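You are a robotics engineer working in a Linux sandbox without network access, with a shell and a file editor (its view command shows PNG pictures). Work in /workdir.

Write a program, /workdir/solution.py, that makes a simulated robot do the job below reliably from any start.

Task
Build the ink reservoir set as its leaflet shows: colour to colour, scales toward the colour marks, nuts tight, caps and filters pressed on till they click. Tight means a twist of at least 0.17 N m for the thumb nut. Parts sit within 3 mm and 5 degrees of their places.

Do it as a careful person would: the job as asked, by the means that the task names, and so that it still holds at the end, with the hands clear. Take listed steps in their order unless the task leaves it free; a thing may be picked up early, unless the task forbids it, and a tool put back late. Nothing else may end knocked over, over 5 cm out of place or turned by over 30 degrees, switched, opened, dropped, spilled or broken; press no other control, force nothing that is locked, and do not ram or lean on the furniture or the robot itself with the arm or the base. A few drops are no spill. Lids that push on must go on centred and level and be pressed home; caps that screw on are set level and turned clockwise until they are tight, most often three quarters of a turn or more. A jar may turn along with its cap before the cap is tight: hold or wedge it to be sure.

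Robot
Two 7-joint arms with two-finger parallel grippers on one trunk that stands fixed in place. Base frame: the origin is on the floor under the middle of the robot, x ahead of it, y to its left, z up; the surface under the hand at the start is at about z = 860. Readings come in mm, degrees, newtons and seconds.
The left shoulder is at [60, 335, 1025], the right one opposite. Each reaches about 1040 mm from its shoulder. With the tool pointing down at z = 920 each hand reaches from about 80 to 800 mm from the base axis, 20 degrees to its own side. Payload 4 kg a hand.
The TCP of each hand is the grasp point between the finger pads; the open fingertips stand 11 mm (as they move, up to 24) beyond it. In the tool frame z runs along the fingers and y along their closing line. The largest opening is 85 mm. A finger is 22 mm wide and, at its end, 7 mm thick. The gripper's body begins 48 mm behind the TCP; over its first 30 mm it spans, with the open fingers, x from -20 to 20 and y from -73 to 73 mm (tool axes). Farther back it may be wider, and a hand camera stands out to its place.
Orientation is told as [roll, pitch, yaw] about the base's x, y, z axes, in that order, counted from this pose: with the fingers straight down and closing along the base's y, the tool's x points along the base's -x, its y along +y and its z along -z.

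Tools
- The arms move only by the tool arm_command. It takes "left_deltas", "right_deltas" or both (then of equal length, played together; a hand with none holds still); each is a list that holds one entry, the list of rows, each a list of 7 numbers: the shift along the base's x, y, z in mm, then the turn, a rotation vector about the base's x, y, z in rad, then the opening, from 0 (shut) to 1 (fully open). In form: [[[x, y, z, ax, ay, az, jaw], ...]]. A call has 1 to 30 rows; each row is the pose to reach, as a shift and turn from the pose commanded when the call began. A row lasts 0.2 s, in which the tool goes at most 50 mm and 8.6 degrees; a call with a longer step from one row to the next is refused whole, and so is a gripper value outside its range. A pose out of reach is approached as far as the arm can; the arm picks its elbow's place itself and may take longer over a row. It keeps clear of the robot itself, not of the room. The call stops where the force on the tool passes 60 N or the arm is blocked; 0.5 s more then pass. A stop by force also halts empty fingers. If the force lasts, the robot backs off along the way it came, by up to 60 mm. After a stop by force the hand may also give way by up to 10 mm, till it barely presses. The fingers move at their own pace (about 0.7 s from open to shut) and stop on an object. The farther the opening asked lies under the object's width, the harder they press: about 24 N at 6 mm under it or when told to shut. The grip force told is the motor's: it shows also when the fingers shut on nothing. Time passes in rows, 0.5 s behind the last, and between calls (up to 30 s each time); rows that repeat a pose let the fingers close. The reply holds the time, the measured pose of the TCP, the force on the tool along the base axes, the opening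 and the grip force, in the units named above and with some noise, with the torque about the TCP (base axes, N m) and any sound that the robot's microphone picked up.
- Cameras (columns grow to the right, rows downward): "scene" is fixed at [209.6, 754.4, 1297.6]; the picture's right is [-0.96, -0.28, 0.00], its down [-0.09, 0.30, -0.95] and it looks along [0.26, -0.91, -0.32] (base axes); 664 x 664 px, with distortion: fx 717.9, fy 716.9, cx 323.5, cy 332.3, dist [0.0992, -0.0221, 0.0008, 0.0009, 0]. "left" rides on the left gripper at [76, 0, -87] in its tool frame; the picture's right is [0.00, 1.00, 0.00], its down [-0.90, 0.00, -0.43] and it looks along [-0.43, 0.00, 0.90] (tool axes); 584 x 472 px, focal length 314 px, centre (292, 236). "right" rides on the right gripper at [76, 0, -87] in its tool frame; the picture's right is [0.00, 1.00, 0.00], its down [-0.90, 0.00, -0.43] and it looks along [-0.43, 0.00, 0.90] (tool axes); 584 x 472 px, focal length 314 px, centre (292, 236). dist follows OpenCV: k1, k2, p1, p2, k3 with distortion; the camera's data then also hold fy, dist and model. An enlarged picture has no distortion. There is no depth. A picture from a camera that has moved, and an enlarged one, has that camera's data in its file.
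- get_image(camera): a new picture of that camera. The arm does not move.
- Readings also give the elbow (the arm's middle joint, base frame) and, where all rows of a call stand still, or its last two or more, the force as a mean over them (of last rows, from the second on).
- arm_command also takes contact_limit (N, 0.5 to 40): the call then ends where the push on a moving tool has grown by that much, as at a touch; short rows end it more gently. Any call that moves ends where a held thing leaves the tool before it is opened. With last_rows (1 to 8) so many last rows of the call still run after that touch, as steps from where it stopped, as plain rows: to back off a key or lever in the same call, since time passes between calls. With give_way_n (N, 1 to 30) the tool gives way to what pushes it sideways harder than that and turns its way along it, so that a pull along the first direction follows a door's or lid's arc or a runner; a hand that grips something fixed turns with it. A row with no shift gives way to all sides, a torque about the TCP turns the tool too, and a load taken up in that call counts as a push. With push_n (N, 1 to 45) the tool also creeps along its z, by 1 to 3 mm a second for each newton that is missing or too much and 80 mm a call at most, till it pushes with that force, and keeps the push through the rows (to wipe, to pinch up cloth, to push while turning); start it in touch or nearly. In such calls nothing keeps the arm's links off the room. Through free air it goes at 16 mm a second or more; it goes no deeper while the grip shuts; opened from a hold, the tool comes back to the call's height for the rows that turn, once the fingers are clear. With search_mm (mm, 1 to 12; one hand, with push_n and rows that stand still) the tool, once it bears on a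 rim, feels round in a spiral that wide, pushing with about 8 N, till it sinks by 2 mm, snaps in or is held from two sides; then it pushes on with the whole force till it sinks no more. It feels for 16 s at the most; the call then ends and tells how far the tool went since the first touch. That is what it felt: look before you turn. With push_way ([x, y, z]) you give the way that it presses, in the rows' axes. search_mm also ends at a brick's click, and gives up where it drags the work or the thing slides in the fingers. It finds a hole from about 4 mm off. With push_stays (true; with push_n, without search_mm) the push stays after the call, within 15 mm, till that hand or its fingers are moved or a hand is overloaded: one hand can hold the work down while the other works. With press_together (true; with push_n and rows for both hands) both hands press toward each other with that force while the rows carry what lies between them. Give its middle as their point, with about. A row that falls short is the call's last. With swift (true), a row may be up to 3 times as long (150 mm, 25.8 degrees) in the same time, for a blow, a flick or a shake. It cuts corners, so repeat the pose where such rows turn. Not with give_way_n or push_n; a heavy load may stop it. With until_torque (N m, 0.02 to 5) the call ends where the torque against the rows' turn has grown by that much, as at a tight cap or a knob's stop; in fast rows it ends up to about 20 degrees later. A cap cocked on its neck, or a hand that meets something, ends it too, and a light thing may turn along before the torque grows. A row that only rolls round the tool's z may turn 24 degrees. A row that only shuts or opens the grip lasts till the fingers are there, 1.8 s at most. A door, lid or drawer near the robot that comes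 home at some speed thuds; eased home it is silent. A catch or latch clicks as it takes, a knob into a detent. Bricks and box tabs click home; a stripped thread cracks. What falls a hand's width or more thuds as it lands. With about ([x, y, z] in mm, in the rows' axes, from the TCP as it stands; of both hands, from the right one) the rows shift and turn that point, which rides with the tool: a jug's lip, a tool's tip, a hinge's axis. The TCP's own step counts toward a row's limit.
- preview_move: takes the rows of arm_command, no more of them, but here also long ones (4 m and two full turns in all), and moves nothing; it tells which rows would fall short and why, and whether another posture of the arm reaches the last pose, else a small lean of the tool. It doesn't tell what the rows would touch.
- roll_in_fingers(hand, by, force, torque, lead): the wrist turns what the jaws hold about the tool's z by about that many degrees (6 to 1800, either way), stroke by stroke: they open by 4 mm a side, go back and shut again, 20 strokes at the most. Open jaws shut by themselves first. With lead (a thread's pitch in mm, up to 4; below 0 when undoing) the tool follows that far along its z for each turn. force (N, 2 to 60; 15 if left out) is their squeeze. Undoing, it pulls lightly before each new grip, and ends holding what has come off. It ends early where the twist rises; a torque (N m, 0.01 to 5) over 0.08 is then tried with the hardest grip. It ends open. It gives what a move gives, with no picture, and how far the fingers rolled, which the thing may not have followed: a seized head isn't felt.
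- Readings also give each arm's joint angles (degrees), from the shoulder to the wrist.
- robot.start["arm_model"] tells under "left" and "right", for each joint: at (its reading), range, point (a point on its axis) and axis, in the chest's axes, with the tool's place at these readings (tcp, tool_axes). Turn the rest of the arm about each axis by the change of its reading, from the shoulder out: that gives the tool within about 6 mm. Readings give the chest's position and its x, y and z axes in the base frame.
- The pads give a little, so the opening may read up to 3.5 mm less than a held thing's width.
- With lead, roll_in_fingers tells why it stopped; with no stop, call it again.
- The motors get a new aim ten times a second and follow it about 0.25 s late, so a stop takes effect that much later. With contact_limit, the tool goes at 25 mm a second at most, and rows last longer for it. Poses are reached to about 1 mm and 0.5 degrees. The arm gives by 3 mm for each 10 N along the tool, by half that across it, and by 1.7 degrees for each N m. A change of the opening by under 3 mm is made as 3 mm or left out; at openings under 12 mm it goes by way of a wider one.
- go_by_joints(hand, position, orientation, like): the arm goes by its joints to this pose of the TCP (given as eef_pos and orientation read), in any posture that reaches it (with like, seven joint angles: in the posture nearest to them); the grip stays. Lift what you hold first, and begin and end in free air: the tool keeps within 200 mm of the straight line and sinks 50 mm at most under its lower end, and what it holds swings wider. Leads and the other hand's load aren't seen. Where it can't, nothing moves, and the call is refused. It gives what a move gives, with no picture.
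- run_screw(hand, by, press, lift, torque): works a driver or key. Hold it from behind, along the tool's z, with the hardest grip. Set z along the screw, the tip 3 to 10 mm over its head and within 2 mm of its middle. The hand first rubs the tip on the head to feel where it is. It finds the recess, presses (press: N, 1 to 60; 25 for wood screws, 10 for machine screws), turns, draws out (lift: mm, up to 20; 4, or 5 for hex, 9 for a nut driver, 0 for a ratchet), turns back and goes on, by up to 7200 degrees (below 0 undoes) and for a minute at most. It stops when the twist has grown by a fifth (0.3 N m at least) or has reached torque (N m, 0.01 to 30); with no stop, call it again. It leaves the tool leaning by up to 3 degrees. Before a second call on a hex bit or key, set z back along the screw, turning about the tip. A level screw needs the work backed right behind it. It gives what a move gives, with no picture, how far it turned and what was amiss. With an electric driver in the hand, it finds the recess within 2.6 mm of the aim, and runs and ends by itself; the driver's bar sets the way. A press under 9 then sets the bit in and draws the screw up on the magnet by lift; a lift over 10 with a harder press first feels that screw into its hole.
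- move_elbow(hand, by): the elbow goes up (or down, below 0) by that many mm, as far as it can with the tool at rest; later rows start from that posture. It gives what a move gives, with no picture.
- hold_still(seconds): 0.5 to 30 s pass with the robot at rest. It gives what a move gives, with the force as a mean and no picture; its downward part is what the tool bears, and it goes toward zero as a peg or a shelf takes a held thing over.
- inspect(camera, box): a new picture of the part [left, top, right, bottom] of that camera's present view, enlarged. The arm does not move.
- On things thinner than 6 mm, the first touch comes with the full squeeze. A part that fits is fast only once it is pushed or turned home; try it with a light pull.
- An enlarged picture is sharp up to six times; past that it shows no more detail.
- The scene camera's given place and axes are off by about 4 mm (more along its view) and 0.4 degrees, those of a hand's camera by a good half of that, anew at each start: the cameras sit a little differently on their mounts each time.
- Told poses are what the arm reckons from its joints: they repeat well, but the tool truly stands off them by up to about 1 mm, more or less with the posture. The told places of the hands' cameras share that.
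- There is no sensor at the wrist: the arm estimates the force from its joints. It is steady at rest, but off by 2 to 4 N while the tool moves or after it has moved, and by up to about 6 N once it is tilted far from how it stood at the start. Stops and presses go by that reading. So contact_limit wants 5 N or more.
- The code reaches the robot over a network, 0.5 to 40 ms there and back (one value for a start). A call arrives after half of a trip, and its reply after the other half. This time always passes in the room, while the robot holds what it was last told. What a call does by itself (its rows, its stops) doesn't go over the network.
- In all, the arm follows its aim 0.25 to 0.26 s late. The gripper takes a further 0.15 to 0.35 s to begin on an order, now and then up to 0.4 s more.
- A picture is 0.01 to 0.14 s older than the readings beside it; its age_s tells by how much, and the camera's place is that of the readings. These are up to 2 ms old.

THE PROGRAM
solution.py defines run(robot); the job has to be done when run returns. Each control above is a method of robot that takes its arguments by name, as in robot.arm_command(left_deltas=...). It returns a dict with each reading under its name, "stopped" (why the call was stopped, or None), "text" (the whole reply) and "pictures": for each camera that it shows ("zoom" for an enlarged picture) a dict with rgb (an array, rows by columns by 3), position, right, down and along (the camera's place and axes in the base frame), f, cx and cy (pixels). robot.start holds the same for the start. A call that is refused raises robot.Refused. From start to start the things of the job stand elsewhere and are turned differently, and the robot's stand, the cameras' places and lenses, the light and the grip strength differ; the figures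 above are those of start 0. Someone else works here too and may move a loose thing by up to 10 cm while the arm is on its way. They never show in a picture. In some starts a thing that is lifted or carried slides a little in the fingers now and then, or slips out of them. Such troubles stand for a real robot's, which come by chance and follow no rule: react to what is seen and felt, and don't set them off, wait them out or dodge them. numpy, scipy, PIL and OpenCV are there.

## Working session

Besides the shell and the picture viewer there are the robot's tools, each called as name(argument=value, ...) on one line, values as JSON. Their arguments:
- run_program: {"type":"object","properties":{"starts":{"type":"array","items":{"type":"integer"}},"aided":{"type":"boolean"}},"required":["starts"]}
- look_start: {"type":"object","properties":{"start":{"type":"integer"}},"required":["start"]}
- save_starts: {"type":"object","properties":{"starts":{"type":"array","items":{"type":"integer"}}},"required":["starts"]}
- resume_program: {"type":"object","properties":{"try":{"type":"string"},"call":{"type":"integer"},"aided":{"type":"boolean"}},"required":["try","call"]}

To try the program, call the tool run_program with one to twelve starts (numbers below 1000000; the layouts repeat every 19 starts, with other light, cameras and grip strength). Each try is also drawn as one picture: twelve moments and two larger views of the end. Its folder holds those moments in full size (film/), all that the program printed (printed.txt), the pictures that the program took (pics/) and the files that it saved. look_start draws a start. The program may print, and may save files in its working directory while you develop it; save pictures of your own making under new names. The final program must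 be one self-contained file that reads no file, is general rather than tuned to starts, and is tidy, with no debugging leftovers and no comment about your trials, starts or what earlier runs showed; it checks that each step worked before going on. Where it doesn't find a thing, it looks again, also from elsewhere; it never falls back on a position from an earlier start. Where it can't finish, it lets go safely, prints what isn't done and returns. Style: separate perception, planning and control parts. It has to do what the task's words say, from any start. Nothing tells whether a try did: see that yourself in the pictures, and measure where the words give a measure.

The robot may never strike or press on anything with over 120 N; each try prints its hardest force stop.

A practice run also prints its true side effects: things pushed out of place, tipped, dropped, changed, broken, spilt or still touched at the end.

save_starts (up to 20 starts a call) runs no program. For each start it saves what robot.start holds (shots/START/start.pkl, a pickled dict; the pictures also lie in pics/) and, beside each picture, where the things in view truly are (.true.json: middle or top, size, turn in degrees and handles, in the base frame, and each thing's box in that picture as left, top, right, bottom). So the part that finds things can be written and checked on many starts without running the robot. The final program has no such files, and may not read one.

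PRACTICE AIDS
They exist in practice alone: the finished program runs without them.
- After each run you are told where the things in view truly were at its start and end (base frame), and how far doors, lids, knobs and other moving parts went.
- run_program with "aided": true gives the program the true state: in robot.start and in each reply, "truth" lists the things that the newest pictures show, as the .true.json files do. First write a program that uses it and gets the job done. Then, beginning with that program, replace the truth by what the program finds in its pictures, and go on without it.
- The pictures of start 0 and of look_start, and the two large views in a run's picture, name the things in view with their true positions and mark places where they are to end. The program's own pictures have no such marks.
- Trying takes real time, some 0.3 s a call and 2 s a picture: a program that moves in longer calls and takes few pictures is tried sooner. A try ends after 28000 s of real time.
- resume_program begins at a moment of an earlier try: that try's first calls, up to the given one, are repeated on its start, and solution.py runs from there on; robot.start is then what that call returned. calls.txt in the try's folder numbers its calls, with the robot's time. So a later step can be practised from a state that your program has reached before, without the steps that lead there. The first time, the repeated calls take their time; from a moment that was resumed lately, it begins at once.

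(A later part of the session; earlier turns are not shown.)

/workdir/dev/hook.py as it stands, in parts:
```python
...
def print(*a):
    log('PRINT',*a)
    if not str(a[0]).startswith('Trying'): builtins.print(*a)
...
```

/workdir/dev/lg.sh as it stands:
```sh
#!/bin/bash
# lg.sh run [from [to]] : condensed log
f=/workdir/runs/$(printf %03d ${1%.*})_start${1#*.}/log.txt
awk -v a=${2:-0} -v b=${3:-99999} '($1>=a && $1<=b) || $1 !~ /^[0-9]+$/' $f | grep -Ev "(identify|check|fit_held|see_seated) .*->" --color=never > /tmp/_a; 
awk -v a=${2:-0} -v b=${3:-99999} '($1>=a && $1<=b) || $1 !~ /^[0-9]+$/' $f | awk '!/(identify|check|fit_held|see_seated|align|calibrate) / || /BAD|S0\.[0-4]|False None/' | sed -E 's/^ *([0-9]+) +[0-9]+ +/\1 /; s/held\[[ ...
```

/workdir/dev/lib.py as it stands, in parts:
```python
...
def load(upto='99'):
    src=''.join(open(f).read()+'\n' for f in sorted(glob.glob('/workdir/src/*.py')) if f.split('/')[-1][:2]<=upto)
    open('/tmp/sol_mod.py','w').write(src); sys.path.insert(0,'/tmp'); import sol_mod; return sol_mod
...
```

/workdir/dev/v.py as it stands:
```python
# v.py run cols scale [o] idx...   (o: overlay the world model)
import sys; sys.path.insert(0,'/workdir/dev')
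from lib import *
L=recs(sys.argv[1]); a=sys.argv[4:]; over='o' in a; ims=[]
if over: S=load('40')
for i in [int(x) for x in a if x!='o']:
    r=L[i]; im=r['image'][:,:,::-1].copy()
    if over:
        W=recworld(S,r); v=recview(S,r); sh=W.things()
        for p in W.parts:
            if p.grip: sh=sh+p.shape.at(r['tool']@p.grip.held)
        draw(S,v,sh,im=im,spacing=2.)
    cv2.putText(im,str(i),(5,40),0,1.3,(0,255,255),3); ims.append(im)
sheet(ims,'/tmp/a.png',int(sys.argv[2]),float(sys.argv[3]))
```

View /tmp/a.png

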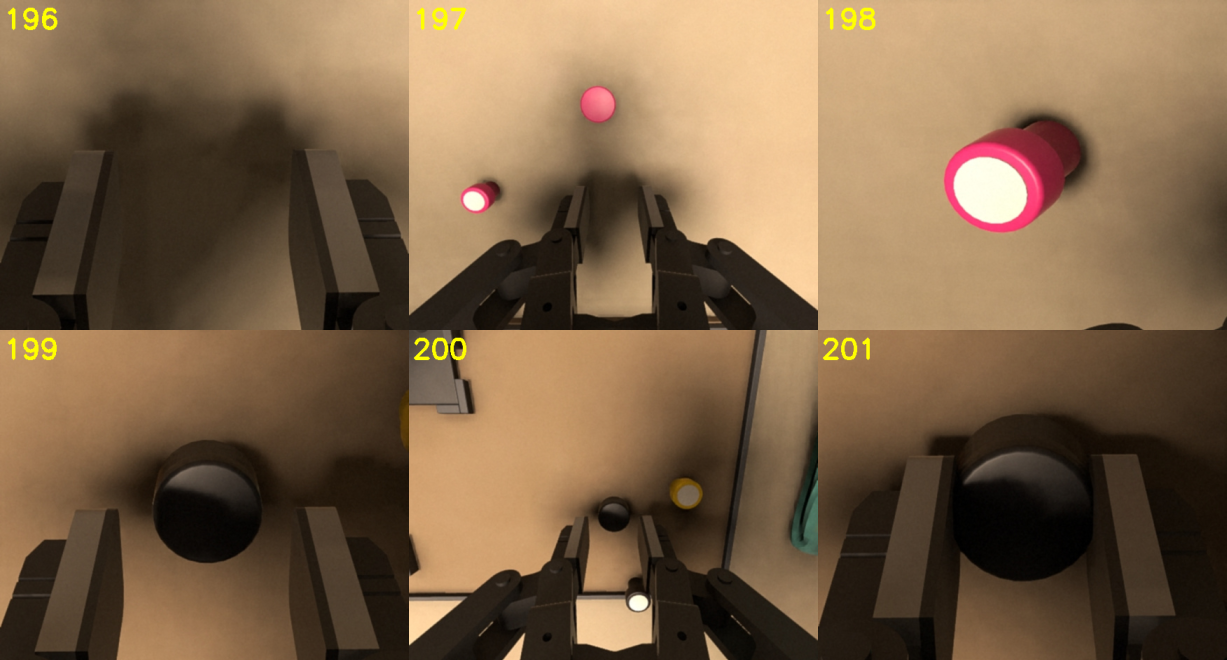

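```bash
cd /workdir; cat src/35_finding.py
```

```text
# ======================================================================================
# Perception: finding the carrier and the parts
# ======================================================================================

SURE, LIKELY = 0.55, 0.36
PAINT_GROUPS = (("orange",), ("yellow", "brass"), ("blue",), ("pink",), ("white",), ("black",))


def paint_maps(image):
    """For each paint, how well each pixel's colour suits it (0 to 1)."""
    hue, saturation, value = cv2.split(cv2.cvtColor(image / 255, cv2.COLOR_RGB2HSV))
    usual = np.median(value[::4, ::4])

    def tinted(centre, width, least):
        return (ramp(np.abs(wrapped(hue - centre)), width + 8, width) * ramp(saturation, least - 0.16, least)
                * ramp(value, 0.06, 0.14))

    grey = ramp(saturation, 0.26, 0.14)
    white = grey * ramp(value / min(usual, 0.7), 0.8, 1.1)
    return {"orange": tinted(12, 9, 0.54), "pink": tinted(335, 15, 0.36), "blue": tinted(205, 16, 0.36),
            "yellow": tinted(53, 11, 0.52), "brass": np.maximum(tinted(42, 8, 0.6), 0.44 * ramp(value, 0.9, 0.98)),
            "black": np.maximum(grey * ramp(value, 0.65, 0.45), ramp(value, 0.22, 0.12)),
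            "white": white, "pale": 0.45 * white + 0.55 * ramp(saturation, 0.34, 0.2)}


Sighting = namedtuple("Sighting", "score rank pose")
UNSEEN = Sighting(0.0, 0.0, None)


def best_of(*sightings):
    return max(sightings, key=lambda sighting: sighting.rank, default=UNSEEN)


class Look:
    """A view with a coarse copy of it, over which a shape's outline and paints can be slid."""

    DIRECTIONS = 8

    def __init__(self, view, point, grain):
        self.view, self.coarse, self.grain = view, view.reduced(point, grain), grain
        image = self.coarse.image
        light = 4 * image.mean(-1, keepdims=True) + 160
        dx, dy = cv2.Sobel(image, -1, 1, 0) / light, cv2.Sobel(image, -1, 0, 1) / light
        angles = np.arange(self.DIRECTIONS) * np.pi / self.DIRECTIONS
        slopes = np.array([np.linalg.norm(dx * np.cos(a) + dy * np.sin(a), axis=-1) for a in angles])
        slopes = np.maximum(slopes - 0.7 * np.roll(slopes, self.DIRECTIONS // 2, 0), 0)
        self.paints = paint_maps(image)
        self.layers = np.array([*(slopes ** 2 / (slopes ** 2 + 0.12 ** 2)), *self.paints.values()], np.float32)
        self.padded, self.covered = {}, None

    def _slide(self, layers, pixels, span):
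        if span not in self.padded:
            padded = np.pad(self.layers, ((0, 0), (span, span), (span, span)))
            self.padded[span] = sliding_window_view(padded, (2 * span + 1,) * 2, (1, 2))
        columns, rows = np.round(pixels).astype(int).T
        return self.padded[span][layers, rows, columns].mean(0)

    def agreement(self, shape, span=0):
        """How well the picture's colours suit the shape's paints, for each shift; None if it is hidden."""
        view = self.coarse
        points, normals, paints = shape.skin(max(shape.half.max() / 9, 2.0))
        facing = (normals * unit(view.eye - points)).sum(1) > 0.25
        points, paints = (points + 0.03 * normals)[facing], paints[facing]
        seen = ~shape.hides(points, view.eye) & view.shows(points)
        total, weight = 0.0, 0.0
        for index, paint in enumerate(self.paints):
            chosen = seen & (paints == paint)
            if chosen.any():
                share = np.sqrt(chosen.sum())
                total += share * self._slide(self.DIRECTIONS + index, view.project(points[chosen]), span)
                weight += share
        return total / weight if seen.sum() > 0.15 * len(seen) and weight else None

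    def scan(self, shape, pose, reach):
        """The best score within `reach` millimetres of the pose, and the pose moved there."""
        view, placed = self.coarse, shape.at(pose)
        anchor = placed.poses[0, :3, 3]
        span = int(reach / self.grain)
        points, pixels, normals = view.outline(placed, max(shape.half.max() / 14, 1.5))
        paint = self.agreement(placed, span)
        if len(points) < 15 or paint is None:
            return UNSEEN._replace(pose=pose)
        directions = np.round(np.arctan2(normals[:, 1], normals[:, 0]) / np.pi * self.DIRECTIONS).astype(int)
        scores = self._slide(directions % self.DIRECTIONS, pixels, span) * (0.3 + 0.7 * paint)
        row, column = np.unravel_index(np.argmax(scores), scores.shape)
        found = view.on_level(view.project(anchor) + [column - span, row - span], anchor[2])
        return Sighting(scores[row, column], scores[row, column], shifted(pose, found - anchor))

    def overflow(self, shape):
        """How much of the shape's main paint shows just outside it, where nothing known could account for it."""
        view = self.coarse
        if self.covered is None:
            self.covered = view.silhouette(view.hand + view.others, 1.5)
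        ring = view.silhouette(shape, 4.5) & ~view.silhouette(shape, 1.8)
        inside, paint = view.silhouette(shape) & ~self.covered, self.paints[shape.paints[0]]
        if shape.paints[0] == "black" and inside.any():
            light = view.image.max(-1) + 8
            paint = paint * ramp(light / np.percentile(light[inside], 30), 1.7, 1.3)
        return paint[ring & ~self.covered].sum() / max(ring.sum(), 1)

    def fit(self, shape, pose, freedom, crisp=1.0, by_colour=0.65, **options):
        """Fits the shape and scores it by edges and colours; the rank also counts how much outline it explains."""
        fit = fit_shape([self.view], shape, pose, freedom, **options)
        placed, count = shape.at(fit.pose), len(fit.matches[0].points)
        paint = self.agreement(placed)
        if paint is None or count < 25:
            return UNSEEN._replace(pose=pose)
        in_sight = count / len(shape.at(fit.pose).outline(self.view.eye, edge_spacing(shape))[0])
        shadows = {"black": 0.25, "pale": 1.0}.get(shape.paints[0], 0.0)
        score = (fit.support / crisp * (1 - by_colour * max(1 - paint.item() / 0.8, 0))
                 * ramp(in_sight, 0.05, 0.35) * ramp(self.overflow(placed) - shadows, 0.5, 0))
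        return Sighting(score, score * count ** 0.4, fit.pose)


def blob_peaks(mask, least):
    """The middles of the mask's blobs with their inner radii (pixels), largest first."""
    mask = binary_fill_holes(cv2.morphologyEx(mask.astype(np.uint8), cv2.MORPH_CLOSE, np.ones((3, 3), np.uint8)))
    depth = cv2.distanceTransform(mask.astype(np.uint8), cv2.DIST_L2, 5)
    while True:
        _, radius, _, pixel = cv2.minMaxLoc(depth)
        if radius < least:
            return
        yield np.array(pixel, float), radius
        cv2.circle(depth, pixel, int(1.5 * radius + 9), 0, -1)


def find_carrier(view):
    """The carrier's pose in a picture of the bench, as a sighting."""
    floor = TABLE_HEIGHT - TABLE_TOP
    look = Look(view, view.on_level(view.centre, floor), 1.3)
    dark = (look.paints["black"] > 0.4) & ~look.coarse.silhouette(view.hand, 3)
    seeds = [look.coarse.on_level(pixel, floor) for pixel, _ in blob_peaks(dark, 9)]
    seeds = [seed for seed in seeds if 350 < seed[0] < 800 and abs(seed[1]) < 350][:10]
    shape, best = carrier_shape(), UNSEEN
    scans = [look.scan(shape, frame(seed, yaw), 70) for seed in seeds for yaw in (0, -5, 5, -10, 10)]
    for rough in sorted(scans, key=lambda scan: -scan.rank)[:3]:
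        closer = best_of(*(look.scan(shape, rough.pose @ frame((0, y, 0), yaw), 12)
                           for y in (0, -50, 50) for yaw in (0, -2, 2)))
        best = best_of(best, look.fit(shape, closer.pose, (3, 3, 3, 0, 0, 2), reaches=(3, 2, 2, 1.5)))
    return best


def refit_carrier(view, pose):
    """The carrier's fit in a view whose camera may be a few millimetres off."""
    look = Look(view, pose[:3, 3], 0.7)
    rough = best_of(*(look.scan(carrier_shape(), shifted(pose, UP * z), 9) for z in (0, -4, 4)))
    return fit_shape([view], carrier_shape(), rough.pose, (3, 3, 3, 0.4, 0.4, 1))


def grey_gains(fits):
    """The colour gains that make the carrier's plastic grey."""
    points, normals, paints = carrier_shape().skin(6)
    points = points[(normals[:, 2] > 0.9) & (paints == "black")]
    colours = []
    for fit in fits:
        view, placed = fit.matches[0].view, moved(fit.pose, points)
        colours.append(view.sample(view.project(placed[view.shows(placed, carrier_shape().at(fit.pose))])))
    colours = np.concatenate(colours)
    tint = np.median(colours / colours.mean(1, keepdims=True), 0)
    return (tint[1] / tint).astype(np.float32)


def read_marks(view, carrier):
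    """How well each bay's colour mark suits each ink."""
    paints, votes = paint_maps(view.image), np.zeros((len(BAYS), len(INKS)))
    for bay, y in enumerate(BAYS):
        points = moved(carrier, [(-31.6, y + run, z) for run in (-13, -11, -9, 9, 11, 13) for z in (6, 8, 10)])
        points = points[view.shows(points, carrier_shape().at(carrier))]
        if len(points) and -unit(view.eye - points[0]) @ carrier[:3, 0] > 0.25:
            columns, rows = np.round(view.project(points)).astype(int).T
            votes[bay] = [paints[ink][rows, columns].sum() / 18 for ink in INKS]
    return votes


def look_at(view, part, point, world):
    """A look for this part about the point, among the known things that may hide it."""
    others = world.things(without=[part]) + world.shelf
    others = others.near([point, (point + view.eye) / 2], 110 + max(part.kind.size) / 2)
    return Look(view.among(others), point, 0.6 if part.kind.round else 1.2)


def resting_turns(kind, usual):
    """The usual ways a part lies, or the other ones."""
    if kind is BAR:
        return [frame(yaw=yaw) for yaw in (range(-8, 12, 4) if usual else range(-88, 92, 4))]
    if not kind.round:
        falls = [frame()] if usual else [frame(pitch=90) @ frame(yaw=spin) for spin in (0, 90, 180, 270)]
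        return [frame(yaw=yaw) @ fall for yaw in range(0, 360, 12) for fall in falls]
    if usual:
        return [frame()] if kind.reversible else [frame(), frame(pitch=180)]
    return ([frame(yaw=yaw, pitch=20) for yaw in range(0, 360, 60)]
            + [frame(yaw=yaw, pitch=76 if kind is FILTER else 90) for yaw in range(0, 360, 20)])


def laid(part, turn, view, pixel, level):
    """The part turned so, resting on this level, with its middle showing at the pixel."""
    middle = moved(turn, UP * part.kind.size[2] / 2)
    foot = np.concatenate(part.shape.at(turn).corners())[:, 2].min()
    return shifted(turn, view.on_level(pixel, level + middle[2] - foot) - middle)


def lies_square(part, pose):
    """Whether the part lies on one of its flat faces."""
    return np.abs(pose[2, 2 if part.kind.round else slice(3)]).max() > 0.9998


def refine(looks, part, pose, square, world):
    """Fits the part to all the looks at once; the first one has the last word on its place."""
    spin = 6 * (not part.kind.round or not lies_square(part, pose))
    freedom = (3, 3, 0, 0, 0, spin) if square else (3, 3, 2.5, 8, 8 * (part.kind is not BAR), spin)
    axes = pose[:3, :3] if part.kind is BAR and not square else None
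    pose = fit_shape([look.view for look in looks], part.shape, pose, freedom, axes).pose
    each = [look.fit(part.shape, pose, (1, 1, 0, 0, 0, 0), part.kind.crisp, reaches=(1.2, 0.7, 0.5)) for look in looks]
    spread = max(np.linalg.norm(seen.pose[:3, 3] - each[0].pose[:3, 3]) for seen in each)
    score, rank = np.mean([seen[:2] for seen in each], 0) * np.exp(-(spread / 3.5) ** 2)
    if world.has_twin(part, pose):
        return UNSEEN._replace(pose=pose)
    if not world.bears(part, pose):
        score, rank = 0.85 * score, 0.8 * rank
    return Sighting(score, rank * (1 if square else 0.9), each[0].pose)


def locate(looks, part, pixel, reach, world, usual):
    """The best sighting of the part about this pixel of the first look."""
    look, turns, scans = looks[0], resting_turns(part.kind, usual), []
    for level in world.levels():
        half = part.kind.size[2] / 2
        foot = look.view.on_level(pixel, level + half) - UP * half
        if level < world.carrier[2, 3] - 1 or part.kind is BAR or world.has_surface(foot, without=[part]):
            scans += [look.scan(part.shape, laid(part, turn, look.view, pixel, level), reach) for turn in turns]
    scans = sorted((scan for scan in scans if scan.score > 0.1), key=lambda scan: -scan.rank)[:12]
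    flat = [lies_square(part, scan.pose) and world.bears(part, scan.pose) for scan in scans]
    chosen = [(scan, True) for scan, square in zip(scans, flat) if square][:3]
    chosen += [(scan, False) for scan, square in zip(scans, flat) if not square][:2 if usual else 4]
    return best_of(*(refine(looks, part, scan.pose, square, world) for scan, square in chosen))


def hollow_on_top(looks, pose):
    """Whether the looks show a cap's hollow at the end where this pose has its top."""
    votes = 0.0
    for look, (z, outward) in product(looks, ((0, -1), (CAP.size[2], 1))):
        view = look.view
        rings = [moved(pose, _circle(32, 0) * radius + UP * z) for radius in (7.3, 9.2)]
        seen = view.shows(rings[0]) & view.shows(rings[1])
        if seen.mean() > 0.5 and outward * unit(view.eye - rings[0][0]) @ pose[:3, 2] > 0.4:
            inner, rim = (view.sample(view.project(ring[seen])).sum(-1) + 15 for ring in rings)
            votes += outward * np.clip(np.percentile(np.log(rim / inner), 75) - 0.4, -0.3, 0.3)
    return votes > 0


def settled(looks, part, sighting, world):
    """The sighting, or a leaning one if that suits the looks clearly better, with the part's top at the right end."""
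    if sighting.score > 0.2 and lies_square(part, sighting.pose):
        leaning = refine(looks, part, sighting.pose, False, world)
        if angle_between(leaning.pose[:3, 2], sighting.pose[:3, 2]) > (10 if part.kind.round else 3):
            sighting = best_of(sighting, leaning)
    if sighting.score and (hollow_on_top(looks, sighting.pose) if part.kind is CAP else
                           part.kind.reversible and lean(sighting.pose) > 90):
        return sighting._replace(pose=sighting.pose @ frame(UP * part.kind.size[2], pitch=180))
    return sighting


def track(looks, part, world):
    """The part's sighting at or near the place where it is thought to be."""
    rough = looks[0].scan(part.shape, part.pose, 4)
    best = refine(looks, part, rough.pose, lies_square(part, part.pose), world)
    for usual, enough in ((True, 0.8), (False, 0.7 if part.kind.round else SURE)):
        if best.score < enough:
            best = best_of(best, locate(looks, part, looks[0].view.project(part.middle), 12, world, usual))
    return settled(looks, part, best, world)


def see_seated(look, part):
    """The sighting of a part that should stand upright close to its noted pose."""
    rough = look.scan(part.shape, part.pose, 2)
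    return look.fit(part.shape, rough.pose, (1, 1, 0.3, 0.1, 0.1, 0.5 * (not part.kind.round)), part.kind.crisp)


def is_exposed(view, part, world):
    """Whether most of the part's top shows in the view."""
    points = part.middle + _circle(8, 0) * min(part.kind.size[:2]) * 0.4 + UP * part.kind.size[2] / 2
    return view.among(world.things(without=[part]) + world.shelf).shows(points).mean() > 0.7


def in_plain_sight(view, points, world):
    """For each point, whether a small part that lay there would show well in a whole picture."""
    return (view.contains(points, 20) & (np.linalg.norm(points - view.eye, axis=1) < 400)
            & ~view.hand.hides(points, view.eye, 7) & ~(world.things() + world.shelf).hides(points + 6 * UP, view.eye, 2))


def looks_absent(look, part, world):
    """Whether the part's colours are not where it should show in a whole picture."""
    if not look.view.contains(part.middle, 25) or not is_exposed(look.view, part, world):
        return False
    look.coarse = look.coarse.among(world.things(without=[part]))
    paint = look.agreement(part.shape.at(part.pose), 2)
    return paint is not None and paint.max() < 0.25


def over_first_hit(view, pixel, solids, floor):
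    """The point on this pixel's ray that lies a little higher than where it first meets the solids."""
    ray = np.array([view.on_level(pixel, floor + z) for z in np.arange(104, TABLE_TOP - 4, -2)])
    inside = np.flatnonzero(solids.distance(ray) < 0)
    return ray[max(inside.min(initial=len(ray) - 1) - 4, 0)]


def unexplained(look, world, paints, large, margin):
    """Points over blobs of these paints, on the tray or within `margin` of it, that no known thing accounts for."""
    view, floor, known, solids = look.coarse, world.carrier[2, 3], world.things(), world.solids()
    colourless = paints[0] in ("black", "white")
    if not colourless:
        known = known[np.isin(known.paints, paints)] + marks_shape().at(world.carrier)
    fingers = view.silhouette(view.hand, 2)
    mask = (np.max([look.paints[paint] for paint in paints], 0) > 0.45) & ~(view.silhouette(known, 1.5) | fingers)
    room = cv2.distanceTransform(np.pad(~fingers, 1).astype(np.uint8), cv2.DIST_L2, 5)
    least, most = (11, 60) if large else (4.5, 15) if colourless else (1.6, 20)
    for pixel, radius in blob_peaks(mask, 1.9):
        point = view.on_level(pixel, floor + 35) if large else over_first_hit(view, pixel, solids, floor)
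        x, y, _ = moved(inverse(world.tray), point)
        if (TRAY_X[0] - margin - 30 < x < TRAY_X[1] + min(margin + 20, 140) and abs(y) < TRAY_Y[1] + margin
                and not world.shelf.hides(point[None], view.eye)[0]
                and least < radius / view.scale(point) < most and np.linalg.norm(point - view.eye) < 430
                and room[int(pixel[1]), int(pixel[0])] > (38 if large else 12) * view.scale(point)):
            yield point


def pad_contact(part, held, width):
    """The middle of what lies between the pads, in the part's frame; None if nothing does."""
    points = part.shape.skin(min(part.kind.size) / 6, ends=True)[0]
    x, _, z = moved(held, points).T
    between = (np.abs(x) < 11) & (z < fingertip(width) - 0.5)
    return points[between].mean(0) if between.any() else None


def fit_held(view, part, tool, width, lifted):
    """The pose of the held part in the tool's frame, as a sighting.

    One picture hardly tells depth. So the part may have slid either downward or sideways but
    not both: by preference downward once it is lifted, and sideways before. A reservoir hangs
    steadily and its sides mirror other things, so its colour counts little and a swing is doubted.
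    """
    shape, start, closing = part.shape, tool @ part.grip.held, tool[:3, 1]
    if part.kind is SEAL:
        shape = Shape(shape.poses, shape.half * [1, min(width / SEAL.size[1], 1), 1], shape.round, shape.paints)
    down = unit(closing * closing[2] - UP)
    pivot = pad_contact(part, part.grip.held, width)
    look, hangs = Look(view, start[:3, 3], 0.5 if part.kind.round else 1.0), part.kind is RESERVOIR

    def fit(pose, freedom, weight):
        found = look.fit(shape, pose, freedom, part.kind.crisp, 0.15 if hangs else 0.65, pivot=pivot,
                         axes=np.transpose([np.cross(closing, down), closing, down]))
        held = inverse(tool) @ found.pose
        return Sighting(found.score, weight * found.rank, held) if pad_contact(part, held, width) is not None else UNSEEN

    def likeliest(slides, pitches, reach):
        centre = start[:3, 3] if pivot is None else moved(start, pivot)
        slips = [frame(centre + down * slide) @ nudge(np.r_[0, 0, 0, pitch * closing]) @ frame(-centre) @ start
                 for slide, pitch in product(slides, pitches)]
        return sorted(((look.scan(shape, slip, reach), slip) for slip in slips), key=lambda pair: -pair[0].rank)[:3]

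    def search(slid, pitches, turns, weight):
        if slid:
            return [fit(slip, (0, 0.4, 2, *turns), weight) for _, slip in likeliest(range(-4, 15, 2), pitches, 1.5)]
        return [fit(scan.pose, (2, 0.6, 0, *turns), weight) for scan, _ in likeliest((0,), pitches, 7)]

    shifts = (0, 0.4, 2) if lifted else (2, 0.6, 0)
    slight, loose = (0.3, 0 if part.kind.round else 3, 0), (8 if part.kind is SEAL else 0.3, 8, 0)
    best = fit(start, (*shifts, *slight), 1)
    if best.score < 0.75:
        best = best_of(best, fit(start, (*shifts, *loose), 0.85),
                       *search(lifted, (0, -4, 4) if hangs else (0,), slight, 0.95))
    if best.score < (0.42 if hangs else 0.55):
        pitches = (0, -10, 10, -20, 20, -32, 32, -45, 45)
        best = best_of(best, *search(True, pitches, loose, 0.8), *search(False, pitches, loose, 0.8))
    return best
```

View /workdir/start0/pics/000_scene.png

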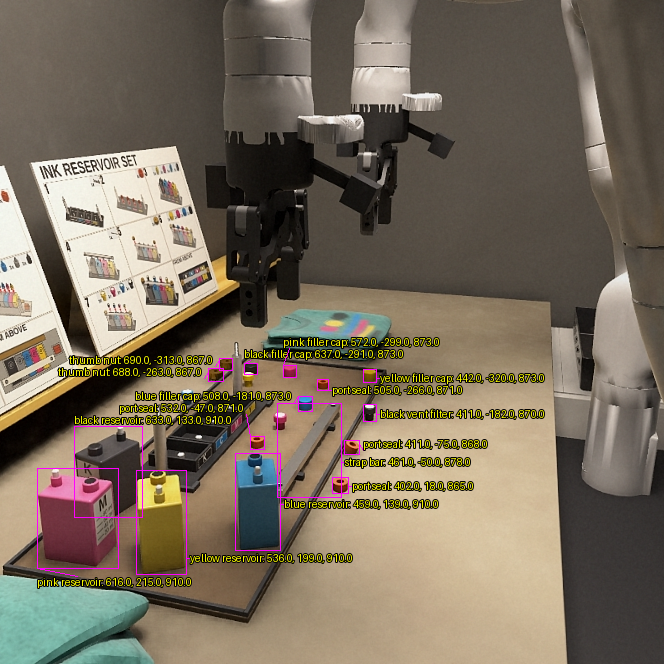

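```bash
cd /workdir; python3 - <<'E'
import json,numpy as np,cv2
c=json.load(open('start0/pics/000_scene.json')); print(c)
K=np.array([[717.9,0,323.5],[0,716.9,332.3],[0,0,1]]); d=np.array([0.0992,-0.0221,0.0008,0.0009,0])
for p in [(550,302),(560,480),(572,660),(300,280)]:
    u=cv2.undistortPoints(np.array([[p]],float),K,d)[0,0]
    r=np.array(c['right'])*u[0]+np.array(c['down'])*u[1]+np.array(c['along']); e=np.array(c['position'])
    print(p,(e+r*(860-e[2])/r[2]).round())
E
dev/lg.sh 40.66 | grep -n -E "nut|turn" | cut -c1-150 | head -90
```

```text
{'position': [209.6, 754.4, 1297.6], 'right': [-0.9614, -0.2751, 0.0], 'down': [-0.0869, 0.3037, -0.9488], 'along': [0.261, -0.9122, -0.3158], 'f': 717.9, 'cx': 323.5, 'cy': 332.3, 'fy': 716.9, 'dist': [0.0992, -0.0221, 0.0008, 0.0009, 0], 'model': 'radial', 'age_s': 0.109}
(550, 302) [ 153. -848.  860.]
(560, 480) [151. -55. 860.]
(572, 660) [150. 238. 860.]
(300, 280) [ 740. -888.  860.]
28:217 > free thumb nut
29:217 > set_aside thumb nut
30:217 plan thumb nut -> T4.8 right 0 pick[687,-182,889,0,0,0] place[305,41,889,0,0,0]  (10.9s)
32:232 > put_down thumb nut T4.8 right 0 pick[687,-182,889,0,0,0] place[305,41,889,0,0,0]
62:452 > advance thumb nut [0,1]
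63:452 plan thumb nut -> T2.2 right 10 pick[466,-337,895,-270,10,0] place[604,66,986,-180,10,0]  
66:482 > tighten thumb nut
68:498 turn thumb nut 950.9 -> False left arc165 at[607.8,66,984.1]^0.4 (7.8s)
69:505 turn thumb nut 950.9 -> False left arc165 at[607,66.3,982.9]^0.2 (9.1s)
70:512 turn thumb nut 950.9 -> False left arc165 at[608.7,66.5,983.2]^0.5 (7.4s)
71:519 turn thumb nut 950.9 -> False left arc165 at[607.7,65.9,981.4]^0.2 (8.3s)
72:526 turn thumb nut 950.9 -> False left arc165 at[608.4,66.7,981.8]^0.1 (6.9s)
73:533 turn thumb nut 950.9 -> False left arc165 at[608.1,66.6,981.3]^0.2 (8.9s)
74:540 turn thumb nut 950.9 -> False left arc165 at[609.5,66.6,981.1]^0.2 (8.0s)
75:546 turn thumb nut 950.9 -> False left arc165 at[607.2,65.9,980.5]^0.4 (9.3s)
76:553 turn thumb nut 950.9 -> False left arc165 at[607.2,66.4,979.1]^0.1 (8.7s)
77:560 turn thumb nut 950.9 -> False left arc165 at[607,66.1,978.7]^0.1 (9.1s)
78:565 turn thumb nut 950.9 -> False left arc165 at[607.5,66.3,979.3]^0.4 (6.7s)
79:569 turn thumb nut 950.9 -> False left arc165 at[608.1,65.3,978.3]^0.1 (8.9s)
80:576 turn thumb nut 950.9 -> False left arc165 at[608.3,65.8,977.6]^0.1 (9.0s)
81:582 turn thumb nut 950.9 -> False left arc165 at[608.5,66.5,978.4]^0.1 (7.2s)
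82:589 turn thumb nut 950.9 -> False left arc165 at[608.3,66.8,978]^0.4 (7.2s)
84:597 turn thumb nut 950.9 -> True left arc165 at[606.5,65.9,977.5]^0.5 (8.8s)
85:600 > advance thumb nut [1]
86:600 plan thumb nut -> T0.8 right 0 pick[305,42,887,-270,0,0] place[608,-166,984,-315,0,0]  
90:618 > advance thumb nut [1]
91:618 > seek thumb nut
92:626 plan thumb nut -> T0.3 right 0 pick[260,33,887,-270,0,0] place[608,-166,984,-315,0,0]  
98:670 > tighten thumb nut
100:681 PRINT Trying again: the fingers did not get a nut right.
101:681 > advance thumb nut [1]
102:681 plan thumb nut -> T0.1 right 10 pick[612,-159,984,-285,10,0] place[611,-162,984,-315,10,0]  
103:688 > advance thumb nut [1]
104:688 plan thumb nut -> T2.3 right 10 pick[608,-169,975,-90,8,1] place[611,-162,984,-315,10,0]  
107:717 > tighten thumb nut
108:722 see_seated thumb nut -> S0.39 [607.1,-166.5,956.9]^0  #199 
110:731 PRINT Trying again: the fingers did not get a nut right.
111:731 > advance thumb nut [1]
112:731 > tighten thumb nut
113:735 see_seated thumb nut -> S0.40 [606.4,-166.6,956.9]^0  #200 
115:744 PRINT Trying again: the fingers did not get a nut right.
116:744 > advance thumb nut [1]
117:744 > tighten thumb nut
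118:748 see_seated thumb nut -> S0.39 [607.1,-167.6,956.9]^0  #201 
120:757 PRINT Trying again: the fingers did not get a nut right.
121:757 > advance thumb nut [1]
122:757 > tighten thumb nut
123:761 see_seated thumb nut -> S0.40 [607,-166.6,956.9]^0  #202 
125:769 PRINT Trying again: the fingers did not get a nut right.
126:769 > advance thumb nut [1]
127:769 > tighten thumb nut
128:773 see_seated thumb nut -> S0.39 [606.8,-166.6,956.9]^0  #203 
130:779 PRINT Trying again: the fingers did not get a nut right.
131:779 > advance thumb nut [1]
132:779 > tighten thumb nut
133:783 see_seated thumb nut -> S0.40 [606.8,-166.9,956.9]^0  #204 
135:793 turn thumb nut 950.9 -> False right arc165 at[606.7,-167.6,982.5]^0.4 (7.9s)
136:799 PRINT Trying again: the fingers did not get a nut right.
137:799 > advance thumb nut [1]
138:799 > tighten thumb nut
139:803 see_seated thumb nut -> S0.41 [606.1,-166.5,956.4]^0  #205 
141:810 turn thumb nut 950.9 -> False right arc165 at[607.3,-165.4,983.8]^0.5 (11.1s)
142:816 turn thumb nut 950.9 -> False right arc165 at[607.5,-165.1,983]^0.2 (9.1s)
143:823 turn thumb nut 950.9 -> False right arc165 at[607.1,-165,982.7]^0.6 (10.1s)
144:830 turn thumb nut 950.9 -> False right arc165 at[607.5,-165.2,982.1]^0.1 (8.0s)
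145:837 turn thumb nut 950.9 -> False right arc165 at[607.5,-165.1,981]^0.2 (8.6s)
146:844 turn thumb nut 950.9 -> False right arc165 at[607.7,-164.9,981.8]^0.4 (9.1s)
147:851 turn thumb nut 950.9 -> False right arc165 at[607.3,-165.6,981]^0.6 (8.4s)
148:858 turn thumb nut 950.9 -> False right arc165 at[606.4,-165.6,979.1]^0.2 (8.4s)
149:865 turn thumb nut 950.9 -> False right arc165 at[607.3,-165,979.6]^0.5 (8.5s)
150:872 turn thumb nut 950.9 -> False right arc165 at[607.3,-165.5,979.6]^0.1 (9.4s)
151:877 turn thumb nut 950.9 -> False right arc165 at[607.2,-164.9,978.9]^0.1 (7.7s)
152:884 turn thumb nut 950.9 -> False right arc165 at[607.1,-165.7,978.5]^0.2 (11.1s)
153:889 turn thumb nut 950.9 -> False right arc165 at[606.7,-166.4,978.2]^0.1 (6.9s)
154:896 turn thumb nut 950.9 -> False right arc165 at[607.3,-165.6,978.6]^0.2 (9.5s)
155:903 turn thumb nut 950.9 -> False right arc165 at[607.3,-165.1,978.3]^0.2 (8.5s)
156:910 turn thumb nut 950.9 -> False right arc165 at[607,-165.5,978.2]^0.5 (9.0s)
157:917 turn thumb nut 950.9 -> False right arc165 at[607.1,-166.3,978.5]^0.2 (10.4s)
158:924 turn thumb nut 950.9 -> False right arc165 at[606,-166.6,978.1]^0.3 (9.3s)
159:931 turn thumb nut 950.9 -> False right arc165 at[606.1,-167.3,977.9]^0.3 (7.9s)
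160:935 see_seated thumb nut -> S0.48 [607.4,-166.1,950.8]^0  #206 
161:940 PRINT Trying again: a nut does not come tight.
162:940 > advance thumb nut [1]
163:940 > tighten thumb nut
165:955 turn thumb nut 950.9 -> False right arc165 at[607.4,-166.6,978]^0.3 (10.5s)
166:962 turn thumb nut 950.9 -> False right arc165 at[608.9,-164.6,977.8]^0.3 (7.4s)
168:967 turn thumb nut 950.9 -> True right arc165 at[608.5,-164.9,977.9]^0.4 (8.9s)
```

```bash
cd /workdir; awk '$1>=596 && $1<=812' runs/040_start66/log.txt | cut -c1-200; python3 dev/v.py 40.66 4 0.55 190 191 192 193 194 195 196 197 198 199 200 206
```

```text
 597 1032      turn thumb nut 950.9 -> True left arc165 at[606.5, 65.9, 977.5]^0.5 (8.8s)
 600 1033      see_seated thumb nut -> S0.75 [609.3, 67.0, 951.0]^0.0  #168 
 600 1033  > advance thumb nut [1]
 600 1033    plan thumb nut -> T0.8 right held[-0.0, 0.0, 27.1]^0.0 pick[305, 42, 887, -270, 0, 0] place[608, -166, 984, -315, 0, 0]  
 607 1045    check thumb nut -> True [304.7, 42.1, 860.1]^0.4 n3  #169 
 612 1052    feel [304.6, 41.9, 887.2] [-0.0, -0.0, -1.0] 10 -> 0.0 at[305.3, 41.8, 887.2]^0.4 w32.0 F-2.3 T0.3 
 615 1054    fit_held thumb nut -> S0.75 [-0.2, -0.4, 27.1]^0.0  w23.6 #171 
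 616 1055    STOP stopped in row 3 (right hand): the held thing left the tool
 616 1055  PRINT Trying again: the right arm was stopped in row 3 (right hand): the held thing left the tool; the commanded pose is now the measured one.
 618 1057  > advance thumb nut [1]
 618 1057    > seek thumb nut
 625 1069      check pink filler cap -> True [305.1, -50.5, 859.9]^0.0 n2  #173 
 626 1069      identify [263.3, 32.5, 866.9] -> None thumb nut [259.8, 33.1, 859.9]^0.0  #174 
 626 1069    plan thumb nut -> T0.3 right held[-0.0, 0.0, 27.1]^0.0 pick[260, 33, 887, -270, 0, 0] place[608, -166, 984, -315, 0, 0]  
 632 1085    check thumb nut -> True [259.7, 33.2, 859.9]^0.0 n2  #175 
 635 1090    feel [259.7, 33.2, 887.0] [-0.0, -0.0, -1.0] 10 -> 0.1 at[259.6, 33.1, 887.2]^0.3 w32.8 F-1.1 T0.41 
 638 1092    fit_held thumb nut -> S0.57 [-0.1, -0.1, 26.0]^24.3  w24.4 #177 
 640 1094    fit_held thumb nut -> S0.65 [-0.1, -0.4, 26.3]^24.3  w24.4 #178 
 642 1098    fit_held thumb nut -> S0.66 [-0.2, 0.5, 26.5]^24.3  w24.4 #179 
 644 1100    fit_held thumb nut -> S0.70 [0.2, 0.2, 25.6]^24.3  w24.4 #180 
 645 1100    align thumb nut 1 -> [0.1, 0.8, -0.0]^0.0  
 650 1105    feel [0.0, 0.0, 979.7] [-0.0, -0.0, -1.0] 6 -> 4.3 at[598.9, -170.2, 984.0]^25.0 w24.4 F5.1 T0.2 
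 651 1122    push 6 -> None at[598.6, -170.0, 983.5]^25.5 w24.4 F5.5 T0.38 (21.0s)
 655 1124    fit_held thumb nut -> S0.70 [-0.1, 0.2, 26.2]^24.3  w24.4 #182 
 657 1125    fit_held thumb nut -> S0.69 [-0.4, 0.4, 27.0]^24.3  w24.4 #183 
 659 1126    fit_held thumb nut -> S0.66 [-0.2, 0.2, 26.4]^24.3  w24.4 #184 
 661 1128    fit_held thumb nut -> S0.68 [-0.1, 0.2, 26.3]^24.3  w24.4 #185 
 662 1128    align thumb nut 1 -> [-0.7, -0.4, -0.0]^0.0  
 664 1131    feel [0.0, 0.0, 980.4] [-0.0, -0.0, -1.0] 6 -> 3.6 at[599.2, -170.4, 984.1]^24.6 w24.4 F2.9 T0.33 
 665 1147    push 6 -> None at[599.4, -170.5, 983.3]^25.1 w24.4 F4.2 T0.29 (20.0s)
 670 1151    see_seated thumb nut -> S0.65 [609.0, -164.8, 956.8]^0.0  #187 
 670 1151    > tighten thumb nut
 674 1156      see_seated thumb nut -> S0.54 [610.5, -163.4, 956.6]^0.0  #188 
 678 1160      feel [0.0, 0.0, 983.9] [-0.0, -0.0, -1.0] 10 -> -0.2 at[610.6, -162.8, 983.7]^0.2 w38.4 F-1.3 T0.32 
 681 1164  PRINT Trying again: the fingers did not get a nut right.
 681 1164  > advance thumb nut [1]
 681 1164    plan thumb nut -> T0.1 right held[-0.5, -0.0, 27.1]^10.0 pick[612, -159, 984, -285, 10, 0] place[611, -162, 984, -315, 10, 0]  
 687 1173    check thumb nut -> True [608.4, -165.6, 947.7]^1.9 n1  #189 
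 688 1173  > advance thumb nut [1]
 688 1173    plan thumb nut -> T2.3 right held[-0.5, -0.0, 27.1]^10.0 pick[608, -169, 975, -90, 8, 1] place[611, -162, 984, -315, 10, 0]  
 693 1183    check thumb nut -> True [608.2, -165.4, 947.6]^0.7 n2  #191 
 698 1190    feel [608.1, -169.3, 974.4] [-0.0, -0.0, -1.0] 10 -> -0.3 at[608.0, -169.3, 974.1]^9.3 w32.8 F-1.5 T0.34 
 701 1191    fit_held thumb nut -> S0.86 [-0.7, 0.1, 27.0]^10.0  w24.4 #193 
 703 1193    fit_held thumb nut -> S0.78 [-0.8, 0.2, 27.7]^10.0  w24.4 #194 
 706 1200    fit_held thumb nut -> S0.80 [-0.9, -0.3, 28.2]^10.0  w24.4 #195 
 708 1201    fit_held thumb nut -> S0.79 [-0.6, -0.2, 26.9]^10.0  w24.4 #196 
 709 1201    align thumb nut 1 -> [0.3, 0.1, 0.0]^0.0  
 713 1205    feel [0.0, 0.0, 983.0] [-0.0, -0.0, -1.0] 6 -> -0.3 at[610.2, -161.8, 982.8]^9.9 w24.4 F-2.1 T0.18 
 717 1208    see_seated thumb nut -> S0.61 [606.3, -167.4, 956.9]^0.0  #198 
 717 1208    > tighten thumb nut
 722 1218      see_seated thumb nut -> S0.39 [607.1, -166.5, 956.9]^0.0  #199 
 726 1222      feel [0.0, 0.0, 984.0] [-0.0, -0.0, -1.0] 10 -> -0.6 at[606.7, -166.1, 983.4]^0.1 w38.4 F-0.7 T0.3 
 731 1228  PRINT Trying again: the fingers did not get a nut right.
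 731 1228  > advance thumb nut [1]
 731 1228    > tighten thumb nut
 735 1231      see_seated thumb nut -> S0.40 [606.4, -166.6, 956.9]^0.0  #200 
 739 1236      feel [0.0, 0.0, 984.0] [-0.0, -0.0, -1.0] 10 -> -0.1 at[606.9, -166.4, 983.9]^0.1 w37.6 F-2.2 T0.23 
 744 1241  PRINT Trying again: the fingers did not get a nut right.
 744 1241  > advance thumb nut [1]
 744 1241    > tighten thumb nut
 748 1244      see_seated thumb nut -> S0.39 [607.1, -167.6, 956.9]^0.0  #201 
 752 1248      feel [0.0, 0.0, 984.0] [-0.0, -0.0, -1.0] 10 -> 0.1 at[607.4, -168.3, 984.1]^0.5 w37.6 F-1.1 T0.29 
 757 1254  PRINT Trying again: the fingers did not get a nut right.
 757 1254  > advance thumb nut [1]
 757 1254    > tighten thumb nut
 761 1257      see_seated thumb nut -> S0.40 [607.0, -166.6, 956.9]^0.0  #202 
 764 1260      feel [0.0, 0.0, 984.0] [-0.0, -0.0, -1.0] 10 -> -0.3 at[607.4, -166.7, 983.7]^0.1 w37.6 F-2.1 T0.24 
 769 1266  PRINT Trying again: the fingers did not get a nut right.
 769 1266  > advance thumb nut [1]
 769 1266    > tighten thumb nut
 773 1269      see_seated thumb nut -> S0.39 [606.8, -166.6, 956.9]^0.0  #203 
 777 1274      feel [0.0, 0.0, 984.0] [-0.0, -0.0, -1.0] 10 -> -0.3 at[606.8, -166.7, 983.7]^0.0 w37.6 F-1.1 T0.33 
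 779 1276  PRINT Trying again: the fingers did not get a nut right.
 779 1276  > advance thumb nut [1]
 779 1276    > tighten thumb nut
 783 1279      see_seated thumb nut -> S0.40 [606.8, -166.9, 956.9]^0.0  #204 
 787 1284      feel [0.0, 0.0, 984.0] [-0.0, -0.0, -1.0] 10 -> -0.6 at[607.5, -167.1, 983.4]^0.2 w37.6 F-0.9 T0.28 
 793 1294      turn thumb nut 950.9 -> False right arc165 at[606.7, -167.6, 982.5]^0.4 (7.9s)
 799 1304  PRINT Trying again: the fingers did not get a nut right.
 799 1304  > advance thumb nut [1]
 799 1304    > tighten thumb nut
 803 1307      see_seated thumb nut -> S0.41 [606.1, -166.5, 956.4]^0.0  #205 
 807 1312      feel [0.0, 0.0, 983.5] [-0.0, -0.0, -1.0] 10 -> -0.1 at[606.3, -166.1, 983.4]^0.3 w38.4 F-1.4 T0.24 
 810 1319      turn thumb nut 950.9 -> False right arc165 at[607.3, -165.4, 983.8]^0.5 (11.1s)
```

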